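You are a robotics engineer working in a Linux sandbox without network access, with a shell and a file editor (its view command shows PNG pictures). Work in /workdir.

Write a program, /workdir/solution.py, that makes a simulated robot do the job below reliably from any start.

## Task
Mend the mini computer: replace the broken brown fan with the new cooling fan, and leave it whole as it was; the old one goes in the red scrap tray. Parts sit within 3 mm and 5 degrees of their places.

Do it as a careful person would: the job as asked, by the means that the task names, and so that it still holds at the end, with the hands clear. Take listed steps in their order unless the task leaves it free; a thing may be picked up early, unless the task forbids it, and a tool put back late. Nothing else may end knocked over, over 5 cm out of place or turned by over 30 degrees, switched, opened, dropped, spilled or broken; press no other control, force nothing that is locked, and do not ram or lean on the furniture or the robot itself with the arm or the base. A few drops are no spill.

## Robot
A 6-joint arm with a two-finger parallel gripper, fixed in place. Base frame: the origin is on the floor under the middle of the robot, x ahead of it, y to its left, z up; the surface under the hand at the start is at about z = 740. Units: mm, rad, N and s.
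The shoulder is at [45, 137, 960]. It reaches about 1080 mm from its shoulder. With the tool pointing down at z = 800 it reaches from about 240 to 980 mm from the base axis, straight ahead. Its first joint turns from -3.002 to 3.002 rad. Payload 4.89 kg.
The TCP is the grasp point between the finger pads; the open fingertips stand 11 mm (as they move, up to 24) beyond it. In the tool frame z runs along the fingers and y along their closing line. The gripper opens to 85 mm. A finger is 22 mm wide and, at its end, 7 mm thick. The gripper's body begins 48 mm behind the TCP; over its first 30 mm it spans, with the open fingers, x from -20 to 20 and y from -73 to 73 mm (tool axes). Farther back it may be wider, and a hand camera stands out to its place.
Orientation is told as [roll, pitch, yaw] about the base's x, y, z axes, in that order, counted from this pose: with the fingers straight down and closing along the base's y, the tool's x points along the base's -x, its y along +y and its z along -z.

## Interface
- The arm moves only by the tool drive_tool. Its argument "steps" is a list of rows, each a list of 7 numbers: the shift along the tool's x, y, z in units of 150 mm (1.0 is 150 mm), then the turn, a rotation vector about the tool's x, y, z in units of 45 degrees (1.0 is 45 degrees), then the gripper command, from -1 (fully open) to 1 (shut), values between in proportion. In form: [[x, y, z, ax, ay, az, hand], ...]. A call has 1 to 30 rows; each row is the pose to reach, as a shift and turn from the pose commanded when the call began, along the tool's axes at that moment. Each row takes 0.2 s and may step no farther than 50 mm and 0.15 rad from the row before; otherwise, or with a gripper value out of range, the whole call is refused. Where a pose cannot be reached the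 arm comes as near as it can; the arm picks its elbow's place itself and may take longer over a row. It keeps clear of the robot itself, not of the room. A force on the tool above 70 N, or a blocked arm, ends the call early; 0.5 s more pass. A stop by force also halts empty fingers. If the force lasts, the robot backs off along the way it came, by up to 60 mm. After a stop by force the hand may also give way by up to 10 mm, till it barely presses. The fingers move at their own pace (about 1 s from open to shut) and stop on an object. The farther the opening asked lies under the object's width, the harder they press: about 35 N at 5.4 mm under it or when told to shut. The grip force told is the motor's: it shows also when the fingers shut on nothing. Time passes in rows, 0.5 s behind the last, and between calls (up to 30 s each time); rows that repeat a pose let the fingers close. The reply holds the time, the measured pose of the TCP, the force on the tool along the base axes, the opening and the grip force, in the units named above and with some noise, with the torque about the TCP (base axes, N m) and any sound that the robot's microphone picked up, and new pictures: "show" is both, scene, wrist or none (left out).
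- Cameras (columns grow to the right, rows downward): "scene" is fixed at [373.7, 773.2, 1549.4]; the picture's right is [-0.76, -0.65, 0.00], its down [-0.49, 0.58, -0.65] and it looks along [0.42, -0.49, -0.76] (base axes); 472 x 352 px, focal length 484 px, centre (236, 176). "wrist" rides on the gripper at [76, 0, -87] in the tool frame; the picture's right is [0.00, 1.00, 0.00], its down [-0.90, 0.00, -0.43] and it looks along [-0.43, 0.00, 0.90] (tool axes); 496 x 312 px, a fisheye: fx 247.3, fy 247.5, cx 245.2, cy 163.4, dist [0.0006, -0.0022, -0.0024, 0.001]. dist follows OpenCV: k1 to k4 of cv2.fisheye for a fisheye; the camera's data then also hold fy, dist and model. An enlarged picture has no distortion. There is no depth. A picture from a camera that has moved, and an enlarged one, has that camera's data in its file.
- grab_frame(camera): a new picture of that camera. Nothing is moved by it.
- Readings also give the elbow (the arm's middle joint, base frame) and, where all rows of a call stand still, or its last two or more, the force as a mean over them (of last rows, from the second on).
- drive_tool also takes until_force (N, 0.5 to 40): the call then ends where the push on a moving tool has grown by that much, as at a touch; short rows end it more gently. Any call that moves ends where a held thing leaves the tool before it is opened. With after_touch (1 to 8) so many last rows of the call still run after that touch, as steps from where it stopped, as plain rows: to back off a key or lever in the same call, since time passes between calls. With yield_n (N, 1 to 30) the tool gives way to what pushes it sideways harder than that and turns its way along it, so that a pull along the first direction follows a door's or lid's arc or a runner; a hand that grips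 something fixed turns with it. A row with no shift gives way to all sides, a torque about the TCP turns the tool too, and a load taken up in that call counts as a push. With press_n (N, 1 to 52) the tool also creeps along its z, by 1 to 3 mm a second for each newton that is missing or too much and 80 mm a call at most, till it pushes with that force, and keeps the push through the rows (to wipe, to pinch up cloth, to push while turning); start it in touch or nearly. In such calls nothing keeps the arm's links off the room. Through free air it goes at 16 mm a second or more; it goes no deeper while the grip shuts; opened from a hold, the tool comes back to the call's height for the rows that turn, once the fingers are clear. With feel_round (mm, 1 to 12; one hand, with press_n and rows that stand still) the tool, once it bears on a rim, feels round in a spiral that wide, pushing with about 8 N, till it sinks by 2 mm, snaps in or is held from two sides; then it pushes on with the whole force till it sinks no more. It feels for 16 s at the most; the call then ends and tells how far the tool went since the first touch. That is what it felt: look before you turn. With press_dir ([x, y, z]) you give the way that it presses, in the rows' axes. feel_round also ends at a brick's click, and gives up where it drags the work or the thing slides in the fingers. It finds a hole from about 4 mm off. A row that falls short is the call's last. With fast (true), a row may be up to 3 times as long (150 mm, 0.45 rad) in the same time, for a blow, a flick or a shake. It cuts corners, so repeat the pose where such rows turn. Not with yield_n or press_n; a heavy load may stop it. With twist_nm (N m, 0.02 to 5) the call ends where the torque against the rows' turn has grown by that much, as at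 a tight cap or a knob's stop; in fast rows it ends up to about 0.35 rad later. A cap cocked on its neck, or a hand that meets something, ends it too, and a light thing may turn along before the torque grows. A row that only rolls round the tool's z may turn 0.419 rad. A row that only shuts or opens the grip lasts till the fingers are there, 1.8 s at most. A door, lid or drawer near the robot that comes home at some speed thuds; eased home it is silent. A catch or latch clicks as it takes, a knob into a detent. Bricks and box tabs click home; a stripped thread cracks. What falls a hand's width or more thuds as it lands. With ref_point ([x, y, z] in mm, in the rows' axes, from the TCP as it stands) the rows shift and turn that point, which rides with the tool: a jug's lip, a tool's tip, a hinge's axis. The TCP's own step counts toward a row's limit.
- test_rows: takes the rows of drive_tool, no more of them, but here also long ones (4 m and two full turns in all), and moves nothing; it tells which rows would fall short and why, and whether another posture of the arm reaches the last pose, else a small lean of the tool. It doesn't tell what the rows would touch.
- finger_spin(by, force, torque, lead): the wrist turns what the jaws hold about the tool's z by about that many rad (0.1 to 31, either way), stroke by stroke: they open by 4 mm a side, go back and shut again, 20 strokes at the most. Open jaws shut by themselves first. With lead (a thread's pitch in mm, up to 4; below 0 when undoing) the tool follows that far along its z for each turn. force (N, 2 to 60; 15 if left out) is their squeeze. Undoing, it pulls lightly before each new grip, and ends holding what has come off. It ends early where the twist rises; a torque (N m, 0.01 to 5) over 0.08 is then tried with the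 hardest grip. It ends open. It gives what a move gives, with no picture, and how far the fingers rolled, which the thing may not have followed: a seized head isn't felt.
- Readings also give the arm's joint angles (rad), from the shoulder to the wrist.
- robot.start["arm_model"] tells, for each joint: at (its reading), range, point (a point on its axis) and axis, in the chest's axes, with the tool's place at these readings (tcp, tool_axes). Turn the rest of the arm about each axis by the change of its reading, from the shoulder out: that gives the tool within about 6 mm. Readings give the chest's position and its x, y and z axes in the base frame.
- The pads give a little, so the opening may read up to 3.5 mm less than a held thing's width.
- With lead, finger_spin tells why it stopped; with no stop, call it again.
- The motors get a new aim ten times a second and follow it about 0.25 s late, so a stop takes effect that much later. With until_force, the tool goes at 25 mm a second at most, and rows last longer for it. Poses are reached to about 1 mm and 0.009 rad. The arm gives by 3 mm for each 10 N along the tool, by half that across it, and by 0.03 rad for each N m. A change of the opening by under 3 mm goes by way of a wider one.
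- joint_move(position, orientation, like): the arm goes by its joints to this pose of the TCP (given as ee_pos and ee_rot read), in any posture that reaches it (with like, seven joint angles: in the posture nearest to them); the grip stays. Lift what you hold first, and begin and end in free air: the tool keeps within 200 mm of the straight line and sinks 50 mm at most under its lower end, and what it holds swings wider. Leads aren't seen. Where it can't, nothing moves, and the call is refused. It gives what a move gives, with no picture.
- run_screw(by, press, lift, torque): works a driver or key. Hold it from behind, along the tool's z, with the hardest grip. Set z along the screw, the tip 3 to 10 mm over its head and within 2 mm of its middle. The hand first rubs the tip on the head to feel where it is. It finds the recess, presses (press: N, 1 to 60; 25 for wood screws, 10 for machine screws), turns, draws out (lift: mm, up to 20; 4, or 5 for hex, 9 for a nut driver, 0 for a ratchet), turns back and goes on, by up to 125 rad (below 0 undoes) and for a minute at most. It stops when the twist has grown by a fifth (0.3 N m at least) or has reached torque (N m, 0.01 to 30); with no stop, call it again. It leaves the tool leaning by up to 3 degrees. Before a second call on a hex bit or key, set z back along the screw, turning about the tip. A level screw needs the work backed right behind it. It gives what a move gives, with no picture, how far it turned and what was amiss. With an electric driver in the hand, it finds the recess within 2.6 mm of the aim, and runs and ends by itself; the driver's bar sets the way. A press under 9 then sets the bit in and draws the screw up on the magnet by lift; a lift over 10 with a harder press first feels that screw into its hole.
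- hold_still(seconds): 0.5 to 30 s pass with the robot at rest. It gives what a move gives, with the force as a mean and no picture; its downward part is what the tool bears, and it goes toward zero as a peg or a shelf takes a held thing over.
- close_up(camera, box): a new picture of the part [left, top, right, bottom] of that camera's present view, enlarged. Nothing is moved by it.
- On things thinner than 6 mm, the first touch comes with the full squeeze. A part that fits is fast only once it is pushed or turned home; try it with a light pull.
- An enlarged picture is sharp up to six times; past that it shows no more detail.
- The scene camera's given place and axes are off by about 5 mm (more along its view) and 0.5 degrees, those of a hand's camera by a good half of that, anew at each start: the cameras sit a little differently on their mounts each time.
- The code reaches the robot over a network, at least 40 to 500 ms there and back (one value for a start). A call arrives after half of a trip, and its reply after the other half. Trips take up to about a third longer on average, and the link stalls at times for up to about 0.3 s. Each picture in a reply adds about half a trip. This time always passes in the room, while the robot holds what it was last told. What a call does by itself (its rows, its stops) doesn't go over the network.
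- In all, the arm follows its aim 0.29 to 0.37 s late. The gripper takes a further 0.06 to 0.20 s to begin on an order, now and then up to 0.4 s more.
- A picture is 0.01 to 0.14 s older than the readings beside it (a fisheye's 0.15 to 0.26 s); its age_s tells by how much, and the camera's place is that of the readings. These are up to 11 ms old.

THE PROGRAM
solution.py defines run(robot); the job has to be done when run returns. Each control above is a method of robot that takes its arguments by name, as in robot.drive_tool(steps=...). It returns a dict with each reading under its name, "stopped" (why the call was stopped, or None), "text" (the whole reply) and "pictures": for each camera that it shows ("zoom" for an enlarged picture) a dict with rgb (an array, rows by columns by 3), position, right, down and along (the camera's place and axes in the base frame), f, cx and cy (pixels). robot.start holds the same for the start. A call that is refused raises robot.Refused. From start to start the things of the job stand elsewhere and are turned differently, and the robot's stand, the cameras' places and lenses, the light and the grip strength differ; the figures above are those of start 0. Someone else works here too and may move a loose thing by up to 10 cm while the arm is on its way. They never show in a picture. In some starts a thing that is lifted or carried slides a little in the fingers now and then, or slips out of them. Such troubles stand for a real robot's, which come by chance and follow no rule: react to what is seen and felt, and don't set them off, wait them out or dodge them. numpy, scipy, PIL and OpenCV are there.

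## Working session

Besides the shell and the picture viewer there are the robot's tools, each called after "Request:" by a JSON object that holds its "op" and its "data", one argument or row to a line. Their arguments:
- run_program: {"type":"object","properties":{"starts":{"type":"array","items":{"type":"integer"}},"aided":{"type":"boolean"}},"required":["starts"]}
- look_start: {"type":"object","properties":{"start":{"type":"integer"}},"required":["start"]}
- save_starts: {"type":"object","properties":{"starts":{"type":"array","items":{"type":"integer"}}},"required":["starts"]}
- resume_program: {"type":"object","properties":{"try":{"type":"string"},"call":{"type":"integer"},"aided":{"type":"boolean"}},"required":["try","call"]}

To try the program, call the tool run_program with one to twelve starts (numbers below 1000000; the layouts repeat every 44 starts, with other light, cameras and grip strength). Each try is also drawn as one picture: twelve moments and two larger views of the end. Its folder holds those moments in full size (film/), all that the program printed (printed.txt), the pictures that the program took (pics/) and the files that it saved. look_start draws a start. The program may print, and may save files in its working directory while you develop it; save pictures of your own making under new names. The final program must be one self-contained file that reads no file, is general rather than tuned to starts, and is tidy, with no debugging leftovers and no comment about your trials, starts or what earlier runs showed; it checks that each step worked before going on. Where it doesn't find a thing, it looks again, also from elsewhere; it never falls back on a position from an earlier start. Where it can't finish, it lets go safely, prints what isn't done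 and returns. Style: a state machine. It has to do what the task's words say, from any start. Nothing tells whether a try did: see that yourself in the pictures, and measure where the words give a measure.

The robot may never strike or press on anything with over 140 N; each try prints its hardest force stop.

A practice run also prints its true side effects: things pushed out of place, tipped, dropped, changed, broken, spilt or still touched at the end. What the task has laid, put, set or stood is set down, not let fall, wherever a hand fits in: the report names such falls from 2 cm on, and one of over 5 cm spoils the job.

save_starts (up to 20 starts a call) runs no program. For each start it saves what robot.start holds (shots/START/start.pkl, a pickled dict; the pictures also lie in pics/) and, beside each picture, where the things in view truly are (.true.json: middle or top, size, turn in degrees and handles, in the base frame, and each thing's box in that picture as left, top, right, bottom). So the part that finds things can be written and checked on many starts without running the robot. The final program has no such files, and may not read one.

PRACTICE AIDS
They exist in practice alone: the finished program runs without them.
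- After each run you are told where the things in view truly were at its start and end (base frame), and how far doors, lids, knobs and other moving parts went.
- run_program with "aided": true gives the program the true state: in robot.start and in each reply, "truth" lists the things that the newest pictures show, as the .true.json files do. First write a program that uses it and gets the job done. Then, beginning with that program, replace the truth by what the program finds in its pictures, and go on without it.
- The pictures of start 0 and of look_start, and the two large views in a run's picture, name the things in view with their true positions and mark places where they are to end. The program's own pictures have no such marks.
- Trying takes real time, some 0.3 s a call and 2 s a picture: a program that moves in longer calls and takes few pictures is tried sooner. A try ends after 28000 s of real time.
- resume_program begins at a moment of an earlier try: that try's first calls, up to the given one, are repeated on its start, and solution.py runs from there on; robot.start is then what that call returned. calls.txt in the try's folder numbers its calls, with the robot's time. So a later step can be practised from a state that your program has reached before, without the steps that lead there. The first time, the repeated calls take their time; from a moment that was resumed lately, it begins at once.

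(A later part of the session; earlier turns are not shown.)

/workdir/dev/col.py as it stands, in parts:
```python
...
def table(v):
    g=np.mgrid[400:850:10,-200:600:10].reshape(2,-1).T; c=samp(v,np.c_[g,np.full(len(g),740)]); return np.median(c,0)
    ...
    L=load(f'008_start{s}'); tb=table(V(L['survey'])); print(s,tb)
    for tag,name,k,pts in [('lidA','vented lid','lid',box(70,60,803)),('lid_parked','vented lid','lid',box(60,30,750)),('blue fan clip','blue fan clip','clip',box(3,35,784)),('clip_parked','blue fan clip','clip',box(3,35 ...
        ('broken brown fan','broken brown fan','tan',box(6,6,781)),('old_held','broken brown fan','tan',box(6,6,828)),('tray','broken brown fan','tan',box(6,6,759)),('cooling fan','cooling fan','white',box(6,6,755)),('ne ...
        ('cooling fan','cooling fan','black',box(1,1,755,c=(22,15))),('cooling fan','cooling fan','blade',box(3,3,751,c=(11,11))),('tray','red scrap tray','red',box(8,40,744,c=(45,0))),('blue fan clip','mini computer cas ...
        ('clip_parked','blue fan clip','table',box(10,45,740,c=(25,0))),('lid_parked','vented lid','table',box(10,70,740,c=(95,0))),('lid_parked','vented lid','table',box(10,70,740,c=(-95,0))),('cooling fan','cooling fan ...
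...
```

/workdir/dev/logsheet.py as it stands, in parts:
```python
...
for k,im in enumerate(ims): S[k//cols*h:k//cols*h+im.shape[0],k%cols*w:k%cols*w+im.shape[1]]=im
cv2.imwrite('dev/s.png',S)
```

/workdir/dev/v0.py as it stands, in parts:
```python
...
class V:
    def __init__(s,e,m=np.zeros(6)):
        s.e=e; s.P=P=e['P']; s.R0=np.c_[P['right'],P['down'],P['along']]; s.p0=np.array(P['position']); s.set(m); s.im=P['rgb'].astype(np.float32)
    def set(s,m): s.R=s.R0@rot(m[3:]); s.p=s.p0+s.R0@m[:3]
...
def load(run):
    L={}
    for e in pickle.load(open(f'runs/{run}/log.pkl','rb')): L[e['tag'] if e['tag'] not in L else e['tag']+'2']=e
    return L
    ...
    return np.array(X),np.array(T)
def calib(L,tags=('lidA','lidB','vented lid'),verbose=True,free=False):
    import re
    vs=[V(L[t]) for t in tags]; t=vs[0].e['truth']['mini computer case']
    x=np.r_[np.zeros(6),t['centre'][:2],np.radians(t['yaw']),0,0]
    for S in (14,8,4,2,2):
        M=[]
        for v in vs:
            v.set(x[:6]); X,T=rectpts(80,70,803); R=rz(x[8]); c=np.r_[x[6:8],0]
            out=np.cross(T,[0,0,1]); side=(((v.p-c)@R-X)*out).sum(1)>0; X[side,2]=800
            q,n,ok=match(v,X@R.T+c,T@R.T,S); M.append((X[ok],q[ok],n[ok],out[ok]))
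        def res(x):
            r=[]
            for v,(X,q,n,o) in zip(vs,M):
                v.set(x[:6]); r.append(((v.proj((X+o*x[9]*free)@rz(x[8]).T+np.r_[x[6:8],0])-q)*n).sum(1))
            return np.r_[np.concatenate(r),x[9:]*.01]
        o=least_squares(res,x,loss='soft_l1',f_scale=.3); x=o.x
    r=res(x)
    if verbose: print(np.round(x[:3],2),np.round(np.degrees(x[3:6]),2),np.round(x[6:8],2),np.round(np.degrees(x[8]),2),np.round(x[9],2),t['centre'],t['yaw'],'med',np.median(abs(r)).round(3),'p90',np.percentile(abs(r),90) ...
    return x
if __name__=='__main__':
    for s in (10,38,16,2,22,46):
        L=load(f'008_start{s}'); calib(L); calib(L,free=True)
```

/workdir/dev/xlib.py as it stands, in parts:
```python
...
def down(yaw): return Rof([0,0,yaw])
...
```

```bash
cd /workdir && cat > src/a_head.py <<'E'
"""Replace the broken fan of a mini computer.

The lid and the fan clip are taken off and laid aside, the old fan goes into the scrap tray, the new
fan goes onto its pins, and the clip and the lid are snapped back.  Each step is a state of `Repair`.

Lengths are in mm and angles in rad.  Poses are 4 x 4 matrices in the base frame.  The "hand" frame is
the tool frame turned over, so that its z points up when the fingers point down.
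"""
from functools import cached_property
from itertools import product

import cv2
import numpy as np
from scipy.optimize import least_squares
from scipy.spatial.transform import Rotation

TABLE_Z = 740.0
RANDOM = np.random.default_rng(0)


# ---------------------------------------------------------------------------------------- geometry

def frame(position=(0, 0, 0), turn=(0, 0, 0)):
    """The pose, or stack of poses, with this position and rotation vector."""
    rotation = Rotation.from_rotvec(turn).as_matrix()
    pose = np.zeros(rotation.shape[:-2] + (4, 4))
    pose[..., :3, :3], pose[..., :3, 3], pose[..., 3, 3] = rotation, position, 1
    return pose


def level(x, y, z, yaw=0.0):
    return frame((x, y, z), (0, 0, yaw))


def lifted(pose, height):
    return level(0, 0, height) @ pose


def apply(pose, points):
    """Points carried by a pose, or by each of a stack of poses."""
    return points @ np.swapaxes(pose[..., :3, :3], -1, -2) + pose[..., None, :3, 3]


def between(a, b):
    """Pose b as seen from pose a."""
    return np.linalg.inv(a) @ b


def turn_of(pose):
    return Rotation.from_matrix(pose[:3, :3]).as_rotvec()


def yaw_of(pose):
    return np.arctan2(pose[1, 0] - pose[0, 1], pose[0, 0] + pose[1, 1])


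def tilt_of(pose):
    return np.arccos(np.clip(pose[2, 2], -1, 1))


def distance(a, b):
    return np.linalg.norm(a[:3, 3] - b[:3, 3])


def wrap(angle):
    return (angle + np.pi) % (2 * np.pi) - np.pi


def grid(*axes):
    return np.array(list(product(*axes)), float)


def box_points(box, step):
    """Points that fill a box (low corner, high corner), at most a step apart."""
    return grid(*(np.linspace(a, b, int(np.ceil((b - a) / step)) + 1) for a, b in zip(*box)))


def centred(half_x, half_y, bottom, top, x=0.0, y=0.0):
    return np.array([[x - half_x, y - half_y, bottom], [x + half_x, y + half_y, top]], float)


E
cat > src/b_shapes.py <<'E'
# ------------------------------------------------------------------------------------------ shapes

UP, DOWN, NO_FACE = np.array([0.0, 0, 1]), np.array([0.0, 0, -1]), np.zeros(3)


class Shape:
    """The solids, edges and colours of a thing, in a frame at the middle of its bounding box.

    An edge shows where exactly one of its two faces is turned to the camera.
    """

    def __init__(self, name, solids, turns):
        self.name, self.solids = name, solids
        self.half = np.max([box[1] for box in solids], axis=0)
        self.radius = np.linalg.norm(self.half)
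        self.alike = [level(0, 0, 0, 2 * np.pi * k / turns) for k in range(turns)]
        self.edges = np.zeros((0, 4, 3))        # point, direction and the normals of both faces
        self.patches = []                       # colour, points and the normal of their face

    def line(self, start, end, count, face, other=NO_FACE):
        start, end = np.array(start, float), np.array(end, float)
        along = (end - start) / np.linalg.norm(end - start)
        steps = (np.arange(count) + 0.5) / count
        self.edges = np.concatenate([self.edges, [(start + s * (end - start), along, face, other) for s in steps]])

    def outline(self, box, step, margin=0.0):
        """The twelve edges of a box, leaving out a margin at the corners."""
        for axis in range(3):
            length = box[1, axis] - box[0, axis] - 2 * margin
            if length < step / 2:
                continue
            i, j = (axis + 1) % 3, (axis + 2) % 3
            for a, b in product((0, 1), repeat=2):
                ends = box + [[margin], [-margin]]
                ends[:, i], ends[:, j] = box[a, i], box[b, j]
                self.line(*ends, round(length / step), np.eye(3)[i] * (2 * a - 1), np.eye(3)[j] * (2 * b - 1))

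    def rectangle(self, half_x, half_y, z, counts, x=0.0, margin=0.0):
        """A rectangle that shows from above."""
        for s in (1, -1):
            self.line((x - half_x + margin, s * half_y, z), (x + half_x - margin, s * half_y, z), counts[0], UP)
            self.line((x + s * half_x, margin - half_y, z), (x + s * half_x, half_y - margin, z), counts[1], UP)

    def circle(self, x, y, z, radius, count, face=UP):
        for angle in 2 * np.pi * (np.arange(count) + 0.5) / count:
            c, s = np.cos(angle), np.sin(angle)
            self.edges = np.concatenate([self.edges, [((x + radius * c, y + radius * s, z), (-s, c, 0), face, NO_FACE)]])

    def patch(self, colour, points, face=None):
        self.patches.append((colour, np.array(points, float), face))


def ring(radius, z, count):
    angles = 2 * np.pi * np.arange(count) / count
    return np.c_[radius * np.cos(angles), radius * np.sin(angles), np.full(count, z)]


def make_case():
    walls = [centred(1.75, 70, -30, 30, x=s * 78.25) for s in (1, -1)]
    walls += [centred(80, 1.75, -30, 30, y=s * 68.25) for s in (1, -1)]
    posts = [centred(4, 4, -30, 20, y=s * 42) for s in (1, -1)]
    case = Shape("case", walls + posts + [centred(80, 70, -30, -18), centred(27, 27, -30, -4)], 2)
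    case.outline(centred(80, 70, -30, 30), 7, margin=4)
    case.rectangle(76.5, 66.5, 30, (22, 19), margin=3)
    case.patch("green", grid((-36, 36), range(-30, 31, 15), [-22]))
    return case


def make_lid():
    plate = centred(80, 70, -5, -2)
    lid = Shape("lid", [plate, centred(76, 66, -12, -5), centred(41, 20, -2, 12)], 2)
    lid.outline(plate, 6, margin=4)
    for k in range(-5, 6):
        lid.rectangle(1.65, 15.12, 12.15, (1, 2), x=6.4 * k)
    lid.patch("grey", grid(np.linspace(-72, 72, 6), np.linspace(-62, 62, 6), [-2]))
    return lid


def make_clip():
    plate, handle = centred(50, 8, -7.5, -4.5), centred(17, 6.5, -4.5, 7.5)
    clip = Shape("clip", [plate, handle], 2)
    clip.outline(plate, 3, margin=1)
    for x in (-42, 42):
        clip.circle(x, 0, -4.5, 3.25, 12)
    clip.patch("blue", grid(np.linspace(-35, 35, 9), (-5, 5), [-6]))
    clip.patch("blue", grid((-13, 0, 13), (-4, 4), (0, 5)))
    return clip


def make_fan(name, frame_colour, rotor_colour):
    body = centred(25, 25, -7.5, 7.5)
    fan = Shape(name, [body], 4)
    fan.outline(body, 3.5, margin=0.5)
    fan.circle(0, 0, 7.5, 23, 24)
    fan.circle(0, 0, 6.5, 10, 24)
    for x, y in product((-20, 20), repeat=2):
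        fan.circle(x, y, 7.5, 2.3, 8)
    fan.patch(frame_colour, grid((-23, 23), (-15, 15), [7.5]))
    fan.patch(frame_colour, grid((-15, 15), (-23, 23), [7.5]))
    fan.patch(rotor_colour, ring(6.5, 6.5, 12), UP)
    return fan


def make_tray():
    walls = [centred(3, 55, -12.5, 12.5, x=s * 62) for s in (1, -1)]
    walls += [centred(65, 3, -12.5, 12.5, y=s * 52) for s in (1, -1)]
    tray = Shape("tray", walls + [centred(65, 55, -12.5, -8.5)], 2)
    tray.rectangle(65, 55, 11, (16, 14), margin=14)
    tray.patch("red", grid(np.linspace(-54, 54, 5), np.linspace(-44, 44, 5), [5]))
    return tray


CASE, LID, CLIP, TRAY = make_case(), make_lid(), make_clip(), make_tray()
OLD_FAN, NEW_FAN = make_fan("old fan", "tan", "tan"), make_fan("new fan", "grey", "white")


def finger_length(opening):
    """How far the fingertips stand beyond the TCP; they swing forward as they close."""
    return np.sqrt(57.5 ** 2 - (opening / 2 - 5.5) ** 2) - 33


def gripper_solids(opening):
    """Boxes that hold the fingers, their links and the gripper's body, in the hand frame."""
    tip, inner = -finger_length(opening), opening / 2
    sides = ((11.5, inner, inner + 8, tip, tip + 40), (15, inner + 2, inner + 21, tip + 13, tip + 65),
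             (20, 0, inner + 36, tip + 43, 90))
    return [centred(x, (b - a) / 2, low, high, y=s * (a + b) / 2) for x, a, b, low, high in sides for s in (1, -1)]


E
cat > src/c_vision.py <<'E'
# ------------------------------------------------------------------------------------------ vision

# Ranges of log(red / blue), of the excess of green and of brightness, all relative to the table.
COLOURS = {
    "table": ((-0.13, 0.10), (-0.07, 0.07), (-0.9, 0.6)),
    "grey": ((0.09, 0.42), (-0.12, 0.08), (-4.0, -0.2)),
    "white": ((0.16, 0.44), (-0.08, 0.08), (-0.4, 1.5)),
    "tan": ((0.42, 0.80), (-0.07, 0.12), (-2.0, 0.6)),
    "blue": ((-2.0, -0.42), (-0.07, 0.20), (-1.8, 0.6)),
    "red": ((0.9, 3.0), (-1.2, -0.3), (-2.0, 0.3)),
    "green": ((-0.8, 0.6), (0.2, 1.5), (-3.0, 0.3)),
}
EDGE_DIRECTIONS = 8


class View:
    """A picture with its camera, and with the places where known things block the sight."""

    def __init__(self, picture, mount=np.eye(4), table_colour=None, blockers=()):
        self.picture, self.table_colour, self.blockers = picture, table_colour, blockers
        self.rgb = picture["rgb"].astype(np.float32)
        self.size = np.array(self.rgb.shape[1::-1])
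        self.told = np.eye(4)
        self.told[:3] = np.c_[picture["right"], picture["down"], picture["along"], picture["position"]]
        self.camera = self.told @ mount
        self.masks = {}

    def project(self, points, camera=None):
        """The pixels at which these points appear."""
        camera, lens = self.camera if camera is None else camera, self.picture
        x, y, z = np.moveaxis((points - camera[:3, 3]) @ camera[:3, :3], -1, 0)
        if lens.get("model") == "fisheye":
            off_axis = np.hypot(x, y) + 1e-9
            angle = np.arctan2(off_axis, z)
            scale = angle * np.polyval([*lens["dist"][::-1], 1], angle ** 2) / off_axis
        else:
            scale = 1 / np.maximum(z, 1.0)
        u, v = lens["cx"] + lens["f"] * x * scale, lens["cy"] + lens.get("fy", lens["f"]) * y * scale
        return np.stack([u, v], axis=-1) - 0.5

    @cached_property
    def clear(self):
        """True where the picture is not blocked, and false along its border."""
        blocked = np.ones(self.rgb.shape[:2], np.uint8)
        blocked[4:-4, 4:-4] = 0
        for pose, box in self.blockers:
            pixels = self.project(apply(pose, box_points(box + [[-1], [1]], 25)))
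            cv2.fillConvexPoly(blocked, cv2.convexHull(pixels.clip(-9999, 9999).astype(np.int32)), 1)
        return blocked == 0

    def index(self, pixels):
        """The rows and columns of these pixels, moved to the border where they are outside."""
        pixels = np.rint(pixels.clip(0, self.size - 1)).astype(int)
        return pixels[..., 1], pixels[..., 0]

    def mask(self, colour):
        """How well each pixel has this colour, from 0 to 1."""
        if colour not in self.masks:
            smooth = cv2.GaussianBlur(self.rgb, (0, 0), 0.8)
            red, green, blue = np.moveaxis(np.log((smooth + 4) / (self.table_colour + 4)), -1, 0)
            values = red - blue, green - (red + blue) / 2, (red + green + blue) / 3
            inside = [np.minimum(value - low, high - value) for value, (low, high) in zip(values, COLOURS[colour])]
            self.masks[colour] = np.clip(0.5 + np.min(inside, axis=0) / 0.06, 0, 1)
        return self.masks[colour]

    @cached_property
    def edge_distance(self):
        """For each direction, how far each pixel is from an edge that runs that way."""
        smooth = np.log(cv2.GaussianBlur(self.rgb, (0, 0), 1.0) + 16) * 1000
        dx, dy = cv2.Sobel(smooth, -1, 1, 0), cv2.Sobel(smooth, -1, 0, 1)
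        channel = np.hypot(dx, dy).argmax(axis=2)[..., None]
        dx, dy = (np.take_along_axis(d, channel, 2)[..., 0] for d in (dx, dy))
        edges = cv2.Canny(dx.astype(np.int16), dy.astype(np.int16), 130, 220, L2gradient=True) > 0
        runs = np.arctan2(dx, -dy)
        near = [abs(wrap(2 * (runs - k * np.pi / EDGE_DIRECTIONS))) < 2.1 * np.pi / EDGE_DIRECTIONS
                for k in range(EDGE_DIRECTIONS)]
        return np.array([cv2.distanceTransform((~(edges & n)).astype(np.uint8), cv2.DIST_L2, 3) for n in near])

    def eye(self, poses):
        """The camera's place in the frame of each pose."""
        return np.einsum("...ji,...j->...i", poses[..., :3, :3], self.camera[:3, 3] - poses[..., :3, 3])

    def outline(self, shape, poses):
        """The pixels of a shape's edge points, their directions, and which of them face the camera."""
        points, along, face, other = np.moveaxis(shape.edges, 1, 0)
        eye = self.eye(poses)
        shown = (eye @ face.T > (points * face).sum(1)) ^ (eye @ other.T > (points * other).sum(1))
        pixels = self.project(apply(poses, points))
        return pixels, self.project(apply(poses, points + along)) - pixels, shown

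    def edge_share(self, shape, poses, tolerance):
        """For each pose, the share of the shape's edges that the picture shows within so many mm."""
        pixels, along, shown = self.outline(shape, poses)
        direction = np.rint(np.arctan2(along[..., 1], along[..., 0]) * EDGE_DIRECTIONS / np.pi).astype(int)
        at = self.index(pixels)
        reach = np.maximum(1.5, tolerance * self.picture["f"] / np.linalg.norm(self.eye(poses), axis=-1))
        near = np.exp(-0.5 * (self.edge_distance[(direction % EDGE_DIRECTIONS, *at)] / reach[..., None]) ** 2)
        seen = shown & self.clear[at]
        return (near * seen).sum(-1) / np.maximum(seen.sum(-1), 0.4 * shown.sum(-1))

    def colour_share(self, shape, poses):
        """For each pose, the share of the shape's patches that have their colour in the picture."""
        right, count, total = 0, 0, 0
        for colour, points, face in shape.patches:
            at = self.index(self.project(apply(poses, points)))
            seen = self.clear[at] if face is None else self.clear[at] & (self.eye(poses) @ face > 0)[..., None]
            right, count, total = right + (self.mask(colour)[at] * seen).sum(-1), count + seen.sum(-1), total + len(points)
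        return right / np.maximum(count, 0.4 * total)

    def match(self, shape, pose, reach):
        """The shape's edge points, the pixels of the sharpest edge near each, and the normals there."""
        pixels, along, shown = self.outline(shape, pose)
        along /= np.linalg.norm(along, axis=1, keepdims=True) + 1e-9
        normals = along[:, ::-1] * [-1, 1]
        offsets = np.arange(-reach - 1, reach + 1.1, 0.5)
        across = pixels[:, None] + normals[:, None] * offsets[:, None]
        profiles = sum(cv2.remap(self.rgb, (across + k * along[:, None]).astype(np.float32), None, cv2.INTER_LINEAR)
                       for k in (-1, 0, 1)) / 3
        slopes = np.linalg.norm(profiles[:, 2:] - profiles[:, :-2], axis=2)
        best = slopes[:, 1:-1].argmax(axis=1) + 1
        before, peak, after = (slopes[np.arange(len(best)), best + k] for k in (-1, 0, 1))
        offset = offsets[best + 1] + 0.25 * (before - after) / np.minimum(before - 2 * peak + after, -1e-6)
        good = shown & self.clear[self.index(pixels)] & (peak > 3) & (peak >= np.maximum(before, after))
        return shape.edges[good, 0], (pixels + normals * offset[:, None])[good], normals[good]

    def misfit(self, matches, pose, camera=None):
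        points, pixels, normals = matches
        return ((self.project(apply(pose, points), camera) - pixels) * normals).sum(1)


def score(shape, views, poses, tolerance):
    """How well each pose explains the views, from 0 to 1."""
    return np.mean([(2 * v.edge_share(shape, poses, tolerance) + v.colour_share(shape, poses)) / 3 for v in views], axis=0)


def moved(pose, change):
    """A pose shifted and turned along its own axes."""
    return pose @ frame(change[..., :3], change[..., 3:])


def search(shape, views, guess, spread, count=500, rounds=9):
    """The best pose near a guess, by a swarm that draws together; spread is in the shape's own axes."""
    spread = np.array(spread, float)
    widest = max(spread[:3].max(), spread[3:].max() * shape.radius / 2, 1.0)
    swarm = np.zeros((1, 6))
    for k, size in enumerate(widest * (0.3 / widest) ** np.linspace(0, 1, rounds)):
        step = np.minimum(spread, np.repeat([size, 2 * size / shape.radius], 3))
        fresh = count * (3 if k == 0 else 1)
        swarm = np.r_[swarm, swarm[RANDOM.integers(len(swarm), size=fresh)] + RANDOM.normal(size=(fresh, 6)) * step]
        swarm = swarm[np.argsort(-score(shape, views, moved(guess, swarm), min(0.6 * size, 4)))[:count // 20]]
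    return moved(guess, swarm[0])


def refine(shape, views, pose, spread):
    """The pose that lays the shape's edges on the pictures' edges to a fraction of a pixel."""
    spread, change = np.array(spread, float), np.zeros(6)
    for reach in (4, 2, 2):
        matches = [v.match(shape, moved(pose, change * spread), reach) for v in views]

        def errors(x):
            return np.concatenate([v.misfit(m, moved(pose, x * spread)) for v, m in zip(views, matches)] + [0.3 * x])

        change = least_squares(errors, change, loss="cauchy", f_scale=0.5, max_nfev=20).x
    return moved(pose, change * spread)


def fit(shape, views, guess, spread, count=500):
    """The shape's pose near a guess, and its score."""
    pose = refine(shape, views, search(shape, views, guess, spread, count), spread)
    return pose, score(shape, views, pose, 0.3)


def calibrate(views, poses):
    """The hand camera's mounting error, from views of the closed lid and its pose in each.

    Also gives the lid's pose that all views agree on, and the misfit that remains, in pixels.
    """
    mount_spread, lid_spread = np.array([3, 3, 5, 0.008, 0.008, 0.008]), np.array([10, 10, 0, 0, 0, 0.05])
    start = level(*poses[-1][:2, 3], TABLE_Z + 65, yaw_of(poses[-1]))
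    matches = [v.match(LID, pose, 2) for v, pose in zip(views, poses)]

    def unpack(x):
        return moved(np.eye(4), x[:6] * mount_spread), moved(start, x[6:] * lid_spread)

    def errors(x):
        mount, lid = unpack(x)
        return np.concatenate([v.misfit(m, lid, v.told @ mount) for v, m in zip(views, matches)] + [0.1 * x])

    best = least_squares(errors, np.zeros(12), loss="soft_l1", f_scale=0.3)
    return *unpack(best.x), np.percentile(abs(best.fun), 75)


E
cat > dev/t1.py <<'E'
import sys,pickle,time; sys.path.insert(0,'dev')
exec(''.join(open(f'src/{n}.py').read() for n in ('a_head','b_shapes','c_vision')))
from v0 import load
FL=np.diag([-1.,1,-1])
NAME={'lid':'vented lid','clip':'blue fan clip','old fan':'broken brown fan','new fan':'cooling fan','tray':'red scrap tray','case':'mini computer case'}
def hand(e):
    T=np.eye(4); T[:3,:3]=e['ee'][1]@FL; T[:3,3]=e['ee'][0]; return T
def truth(e,sh):
    t=e['truth'][NAME[sh.name]]; return level(*t['centre'],np.radians(t['yaw'])+(np.pi/2 if sh is CLIP else 0))
def tabcol(e):
    v=View(e['P']); p=grid(range(400,850,10),range(-200,600,10),[740]); at=v.index(v.project(p)); return np.median(v.rgb[at][v.clear[at]],0)
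def mk(e,mount,tb,extra=()):
    return View(e['P'],mount,tb,[(hand(e),b) for b in gripper_solids(e['o'])]+list(extra))
def draw(v,sh,pose,txt=''):
    im=v.picture['rgb'][:,:,::-1].copy(); im[~v.clear]=im[~v.clear]//2+[60,0,60]
    px,al,s=v.outline(sh,pose)
    d=np.rint(np.arctan2(al[:,1],al[:,0])*8/np.pi).astype(int)%8; D=v.edge_distance[(d,*v.index(px))]
    for p,dd in zip(px[s],D[s]): cv2.circle(im,tuple(np.rint(p*8).clip(-1e5,1e5).astype(int).tolist()),10,(0,255,0) if dd<1.6 else (0,0,255),-1,cv2.LINE_AA,3)
    cv2.putText(im,txt,(3,14),0,0.5,(0,255,255),1); return im
def sheet(ims,cols,sc=1,out='dev/s.png'):
    ims=[cv2.resize(i,None,fx=sc,fy=sc,interpolation=cv2.INTER_AREA) for i in ims]
    h=max(i.shape[0] for i in ims); w=max(i.shape[1] for i in ims)
    S=np.zeros(((len(ims)+cols-1)//cols*h,cols*w,3),np.uint8)
    for k,im in enumerate(ims): S[k//cols*h:k//cols*h+im.shape[0],k%cols*w:k%cols*w+im.shape[1]]=im
    cv2.imwrite(out,S)
def cal(L):
    tb=tabcol(L['survey']); vs=[mk(L[t],np.eye(4),tb) for t in ('lidA','lidB','vented lid')]
    g=truth(L['lidA'],LID)@level(4,-3,0,.05)
    F=[fit(LID,[v],g,(6,6,3,.005,.005,.06)) for v in vs]
    m,lid,r=calibrate(vs,[f[0] for f in F])
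    return tb,m,lid,r,[round(float(f[1]),2) for f in F]
def fmt(T): return '%6.2f %6.2f %6.2f | %5.2f %5.2f %5.2f'%(*T[:3,3],*np.degrees(turn_of(T)))
if __name__=='__main__':
    ims=[]
    for s in (10,38,16,2,22,46):
        L=load(f'008_start{s}'); t=time.time(); tb,m,lid,r,q=cal(L); print(s,fmt(m),round(r,2),q,round(time.time()-t,1))
        for tag,sh in [('case',CASE),('blue fan clip',CLIP),('broken brown fan',OLD_FAN),('cooling fan',NEW_FAN),('clip_parked',CLIP),('tray',TRAY),('lid_parked',LID),('fan_seated',NEW_FAN)]:
            if tag not in L: continue
            v=mk(L[tag],m,tb); g=truth(L[tag],sh); g[2,3]={CLIP:np.floor(g[2,3]/2)*2+.5 if g[2,3]>760 else 747.5,OLD_FAN:773.5,NEW_FAN:773.5 if g[2,3]>760 else 747.5,TRAY:752.5}.get(sh,g[2,3])
            if g[2,3]>765: g[:2,3]=lid[:2,3]; k=round(wrap(yaw_of(g)-yaw_of(lid))/(np.pi/2)); g=level(*g[:3,3],yaw_of(lid)+k*np.pi/2)
            t=time.time(); p,q=fit(sh,[v],g@level(4,-3,0,.06),(6,6,0,0,0,.1)); dt=time.time()-t
            p6=refine(sh,[v],p,(3,3,3,.1,.1,.1))
            print('   %-17s'%tag,fmt(between(g,p)),'q %.2f e %.2f c %.2f'%(q,v.edge_share(sh,p,.3),v.colour_share(sh,p)),' 6dof',fmt(between(g,p6)),round(dt,1))
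            if s in (10,38): ims.append(draw(v,sh,p,tag))
    sheet(ims,4,.9)
E
python3 dev/t1.py
```

```text
10  -2.09   0.36  -6.65 | -0.21 -0.07  0.23 0.27 [0.97, 0.98, 0.96] 0.8
   case               -0.22   4.12   0.00 |  0.00  0.00  0.09 q 0.83 e 0.74 c 1.00  6dof  -0.23   4.38  -0.80 | -0.61 -0.37  0.04 0.2
   blue fan clip       0.62  -0.02   0.00 |  0.00  0.00 -0.04 q 0.84 e 0.77 c 1.00  6dof   0.34  -0.04   1.31 |  0.00  1.11 -0.01 0.2
   broken brown fan   -0.19   0.06   0.00 |  0.00  0.00 -0.13 q 0.87 e 0.80 c 1.00  6dof  -0.22  -0.10   0.34 | -0.13  0.15 -0.10 0.2
   cooling fan         0.43   1.74   0.00 |  0.00  0.00 -0.53 q 0.88 e 0.81 c 1.00  6dof   0.27   1.72  -0.41 | -0.15 -0.07 -0.51 0.2
   clip_parked        -0.33  -0.74   0.00 |  0.00  0.00  0.05 q 0.94 e 0.90 c 1.00  6dof   0.04  -0.75  -2.23 |  0.28 -1.77  0.04 0.2
   tray               -1.57  -0.64   0.00 |  0.00  0.00 -0.19 q 0.89 e 0.93 c 0.79  6dof  -1.58  -1.13   0.12 |  1.64 -0.10 -0.32 0.1
   lid_parked          0.98  -0.14   0.00 |  0.00  0.00  0.12 q 0.94 e 0.92 c 1.00  6dof   1.10  -0.14   0.34 | -0.05 -0.01  0.15 0.2
   fan_seated         -0.19  -0.98   0.00 |  0.00  0.00 -0.11 q 0.88 e 0.83 c 1.00  6dof  -0.18  -0.98   0.03 | -0.08 -0.15 -0.09 0.2
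38  -1.91   1.87  -1.10 |  0.27 -0.49  0.18 0.24 [0.98, 0.96, 0.98] 0.8
   case                0.23  -0.21   0.00 |  0.00  0.00 -0.03 q 0.79 e 0.79 c 0.81  6dof   2.61  -0.17   2.09 |  0.71 10.35  0.19 0.2
   blue fan clip       0.19   0.03   0.00 |  0.00  0.00 -0.03 q 0.88 e 0.83 c 1.00  6dof   0.26  -0.01  -0.35 |  0.55 -0.24 -0.04 0.2
   broken brown fan    0.17  -0.45   0.00 |  0.00  0.00 -0.01 q 0.90 e 0.85 c 1.00  6dof   0.17  -0.45   0.01 | -0.37  0.13  0.02 0.2
   cooling fan         0.29   0.79   0.00 |  0.00  0.00 -0.77 q 0.91 e 0.86 c 1.00  6dof   0.29   0.70  -0.23 |  0.24 -0.04 -0.75 0.3
   clip_parked        -0.24  -0.92   0.00 |  0.00  0.00 -0.06 q 0.93 e 0.90 c 1.00  6dof   0.07  -0.94  -1.15 |  0.16 -0.61 -0.09 0.2
   tray               -0.45  -0.97   0.00 |  0.00  0.00 -0.02 q 0.90 e 0.97 c 0.75  6dof  -0.47  -0.65   0.01 | -1.47  0.09  0.12 0.1
   lid_parked          0.44  -0.26   0.00 |  0.00  0.00 -0.27 q 0.99 e 0.98 c 1.00  6dof   0.43  -0.25  -0.04 | -0.08  0.08 -0.27 0.3
16  -1.24  -0.58  -2.60 | -0.32 -0.07 -0.15 0.29 [0.97, 0.97, 0.96] 0.7
   case                0.00   1.19   0.00 |  0.00  0.00  0.13 q 0.78 e 0.66 c 1.00  6dof   1.05   0.09  -0.53 |  0.59  3.74  0.12 0.3
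   blue fan clip       0.35  -0.25   0.00 |  0.00  0.00  0.03 q 0.88 e 0.82 c 1.00  6dof   0.20  -0.35   0.72 |  1.08  0.85  0.00 0.2
   broken brown fan    0.58  -0.60   0.00 |  0.00  0.00  0.01 q 0.90 e 0.85 c 1.00  6dof   0.58  -0.56  -0.09 | -0.03 -0.01 -0.00 0.2
   cooling fan        -0.22  -0.34   0.00 |  0.00  0.00  0.20 q 0.90 e 0.85 c 1.00  6dof  -0.22  -0.30  -0.10 |  0.02  0.15  0.23 0.2
   clip_parked         0.92   0.32   0.00 |  0.00  0.00  0.16 q 0.96 e 0.94 c 1.00  6dof   1.31   0.28  -2.05 |  0.18 -1.47  0.20 0.2
   tray               -1.00  -0.12   0.00 |  0.00  0.00  0.26 q 0.90 e 0.96 c 0.78  6dof  -0.99  -0.20   0.51 | -0.13 -0.01  0.25 0.1
   lid_parked          0.14   0.90   0.00 |  0.00  0.00 -0.10 q 0.89 e 0.92 c 0.82  6dof   0.21   0.94   0.30 |  0.20 -0.01 -0.12 0.2
2  -2.20   0.41   2.86 | -0.22  0.06 -0.06 0.26 [0.96, 0.98, 0.98] 0.8
   case               -0.27  -1.17   0.00 |  0.00  0.00 -0.10 q 0.80 e 0.70 c 1.00  6dof  -1.56  -1.29   0.55 |  0.67 -5.58  0.11 0.3
   blue fan clip      -0.83  -0.05   0.00 |  0.00  0.00  0.01 q 0.87 e 0.80 c 1.00  6dof  -0.95  -0.07   0.41 |  0.09 -0.18  0.02 0.2
   broken brown fan    0.01  -1.76   0.00 |  0.00  0.00  0.01 q 0.85 e 0.78 c 1.00  6dof   0.02  -1.80   0.08 |  0.18 -0.17 -0.05 0.2
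   cooling fan         0.62  -0.15   0.00 |  0.00  0.00 -0.09 q 0.88 e 0.82 c 1.00  6dof   0.61  -0.28  -0.33 | -0.27  0.15 -0.11 0.2
   clip_parked         1.03  -0.24   0.00 |  0.00  0.00 -0.03 q 0.93 e 0.89 c 1.00  6dof   1.07  -0.21  -1.40 |  0.17 -1.76 -0.08 0.2
   tray               -0.07   0.85   0.00 |  0.00  0.00  0.07 q 0.87 e 0.93 c 0.76  6dof  -0.09   0.87   0.53 |  0.29  0.13  0.08 0.1
   lid_parked          0.36   0.86   0.00 |  0.00  0.00  0.21 q 0.95 e 0.93 c 1.00  6dof   0.46   0.90  -0.33 | -0.04 -0.31  0.15 0.2
   fan_seated          1.73  -2.73   0.00 |  0.00  0.00  0.02 q 0.64 e 0.45 c 1.00  6dof   1.81  -2.11   1.73 |  1.47  2.17 -0.64 0.2
22  -2.72   0.42  -1.57 |  0.04 -0.25  0.38 0.31 [0.98, 0.95, 0.99] 0.8
   case                0.78   0.30   0.00 |  0.00  0.00 -0.17 q 0.85 e 0.77 c 1.00  6dof   2.20   0.30   0.13 |  0.26  6.75  0.17 0.3
   blue fan clip       0.76  -0.45   0.00 |  0.00  0.00  0.03 q 0.87 e 0.81 c 1.00  6dof   0.74  -0.44   0.24 | -0.11  0.66  0.05 0.2
   broken brown fan    0.18  -0.15   0.00 |  0.00  0.00 -0.01 q 0.89 e 0.83 c 1.00  6dof   0.18  -0.09  -0.13 | -0.22  0.04  0.02 0.2
   cooling fan         0.95   1.34   0.00 |  0.00  0.00  0.00 q 0.91 e 0.86 c 1.00  6dof   0.97   1.24  -0.25 |  0.20 -0.18  0.03 0.2
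   clip_parked        -0.80   0.16   0.00 |  0.00  0.00 -0.39 q 0.91 e 0.86 c 1.00  6dof   0.13   0.19  -3.57 | -0.34 -2.21 -0.34 0.2
   tray                0.69  -0.00   0.00 |  0.00  0.00 -0.19 q 0.84 e 0.87 c 0.78  6dof   0.70   0.31  -0.21 | -1.47  0.31 -0.04 0.1
   lid_parked         -0.14  -1.18   0.00 |  0.00  0.00 -0.26 q 0.98 e 0.97 c 1.00  6dof  -0.17  -1.16  -0.13 | -0.18  0.08 -0.23 0.2
46   0.68  -1.11   2.15 | -0.31 -0.31 -0.12 0.23 [0.96, 0.97, 0.98] 0.8
   case               -0.64  -0.69   0.00 |  0.00  0.00  0.10 q 0.85 e 0.77 c 1.00  6dof  -1.15  -0.51   0.16 |  0.92 -2.69  0.24 0.3
   blue fan clip      -0.20   0.16   0.00 |  0.00  0.00 -0.00 q 0.88 e 0.82 c 1.00  6dof  -0.23   0.11   0.13 |  0.58  0.12  0.01 0.2
   broken brown fan    0.12  -0.76   0.00 |  0.00  0.00 -0.00 q 0.88 e 0.83 c 1.00  6dof   0.12  -0.82   0.12 | -0.13 -0.11 -0.03 0.2
   cooling fan         0.46   0.16   0.00 |  0.00  0.00  0.07 q 0.90 e 0.86 c 1.00  6dof   0.46   0.04  -0.30 |  0.14  0.03  0.05 0.2
   clip_parked         0.85  -0.39   0.00 |  0.00  0.00  0.27 q 0.94 e 0.91 c 1.00  6dof   1.08  -0.36  -1.58 |  0.09 -1.27  0.24 0.2
   tray                0.41   0.23   0.00 |  0.00  0.00  0.22 q 0.90 e 0.97 c 0.76  6dof   0.40   0.26  -1.25 |  0.18  2.21  0.23 0.1
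   lid_parked          0.16   0.57   0.00 |  0.00  0.00  0.38 q 0.93 e 0.95 c 0.90  6dof   0.29   0.62  -0.40 |  0.00 -0.19  0.31 0.2
   fan_seated          0.50   1.54   0.00 |  0.00  0.00 -0.21 q 0.91 e 0.86 c 1.00  6dof   0.50   1.36  -0.36 | -0.09  0.04 -0.24 0.2
```

View /workdir/dev/s.png

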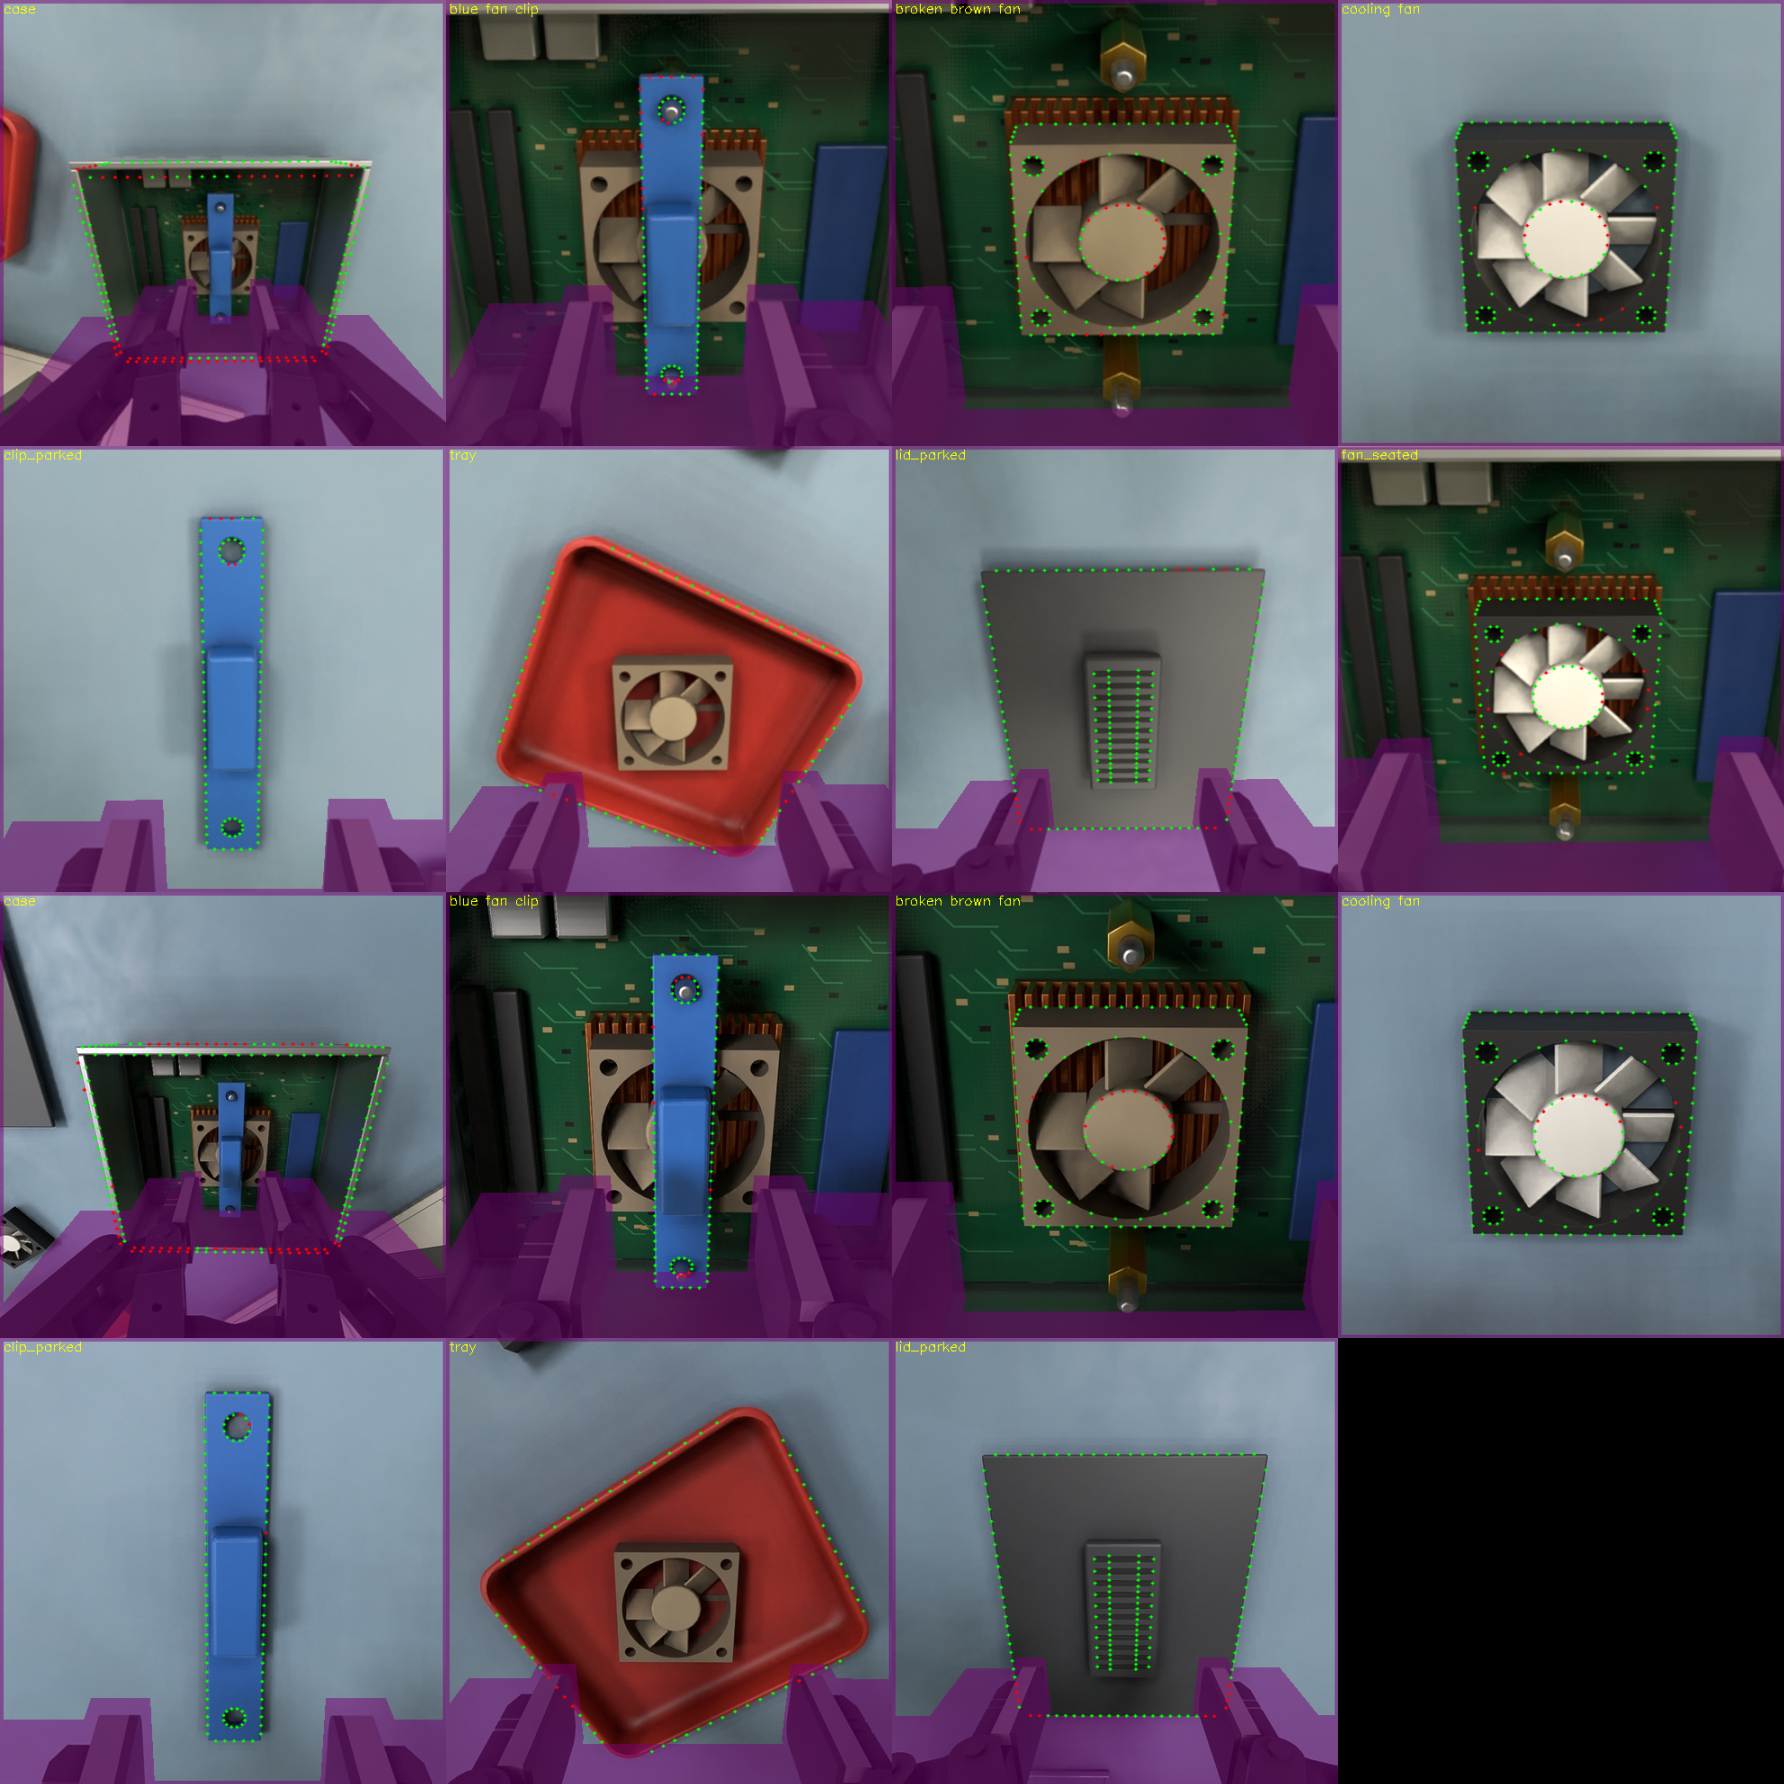

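```bash
cd /workdir && cat > dev/t2.py <<'E'
exec(open('dev/t1.py').read().split("if __name__")[0])
def rect(v,T,z,x0,x1,y0,y1,res,step=10):
    xs=np.arange(x0,x1,res); ys=np.arange(y1,y0,-res); X,Y=np.meshgrid(xs,ys)
    uv=v.project(apply(T,np.stack([X,Y,np.full_like(X,z)],-1).reshape(-1,3))).reshape(*X.shape,2).astype(np.float32)
    im=cv2.remap(v.picture['rgb'],uv,None,cv2.INTER_CUBIC)[:,:,::-1]; im=(255*(im/255.)**.7).astype(np.uint8)
    for x in range(int(np.ceil(x0/step))*step,int(x1),step):
        u=int((x-x0)/res); im[:8,u]=(0,255,255); im[-8:,u]=(0,255,255); cv2.putText(im,str(x),(u-10,20),0,.35,(0,255,255))
    for y in range(int(np.ceil(y0/step))*step,int(y1),step):
        u=min(int((y1-y)/res),len(im)-1); im[u,:8]=(0,255,255); im[u,-8:]=(0,255,255); cv2.putText(im,str(y),(10,u+4),0,.35,(0,255,255))
    return im
if __name__=='__main__':
  ims=[]
  for s in (10,22):
    L=load(f'008_start{s}'); tb,m,lid,r,q=cal(L); c=lifted(lid,-35); print(np.degrees(yaw_of(c)),L['case']['truth']['mini computer case']['yaw'])
    ims.append(rect(mk(L['case'],m,tb),c,30,-88,88,-80,80,.2))
    ims.append(rect(mk(L['case'],m,tb),c,-20,-88,88,-80,80,.2))
  sheet(ims,2)
E
python3 dev/t2.py
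```

```text
-69.90401959071905 -70.0
-163.35376802525792 -163.0
```

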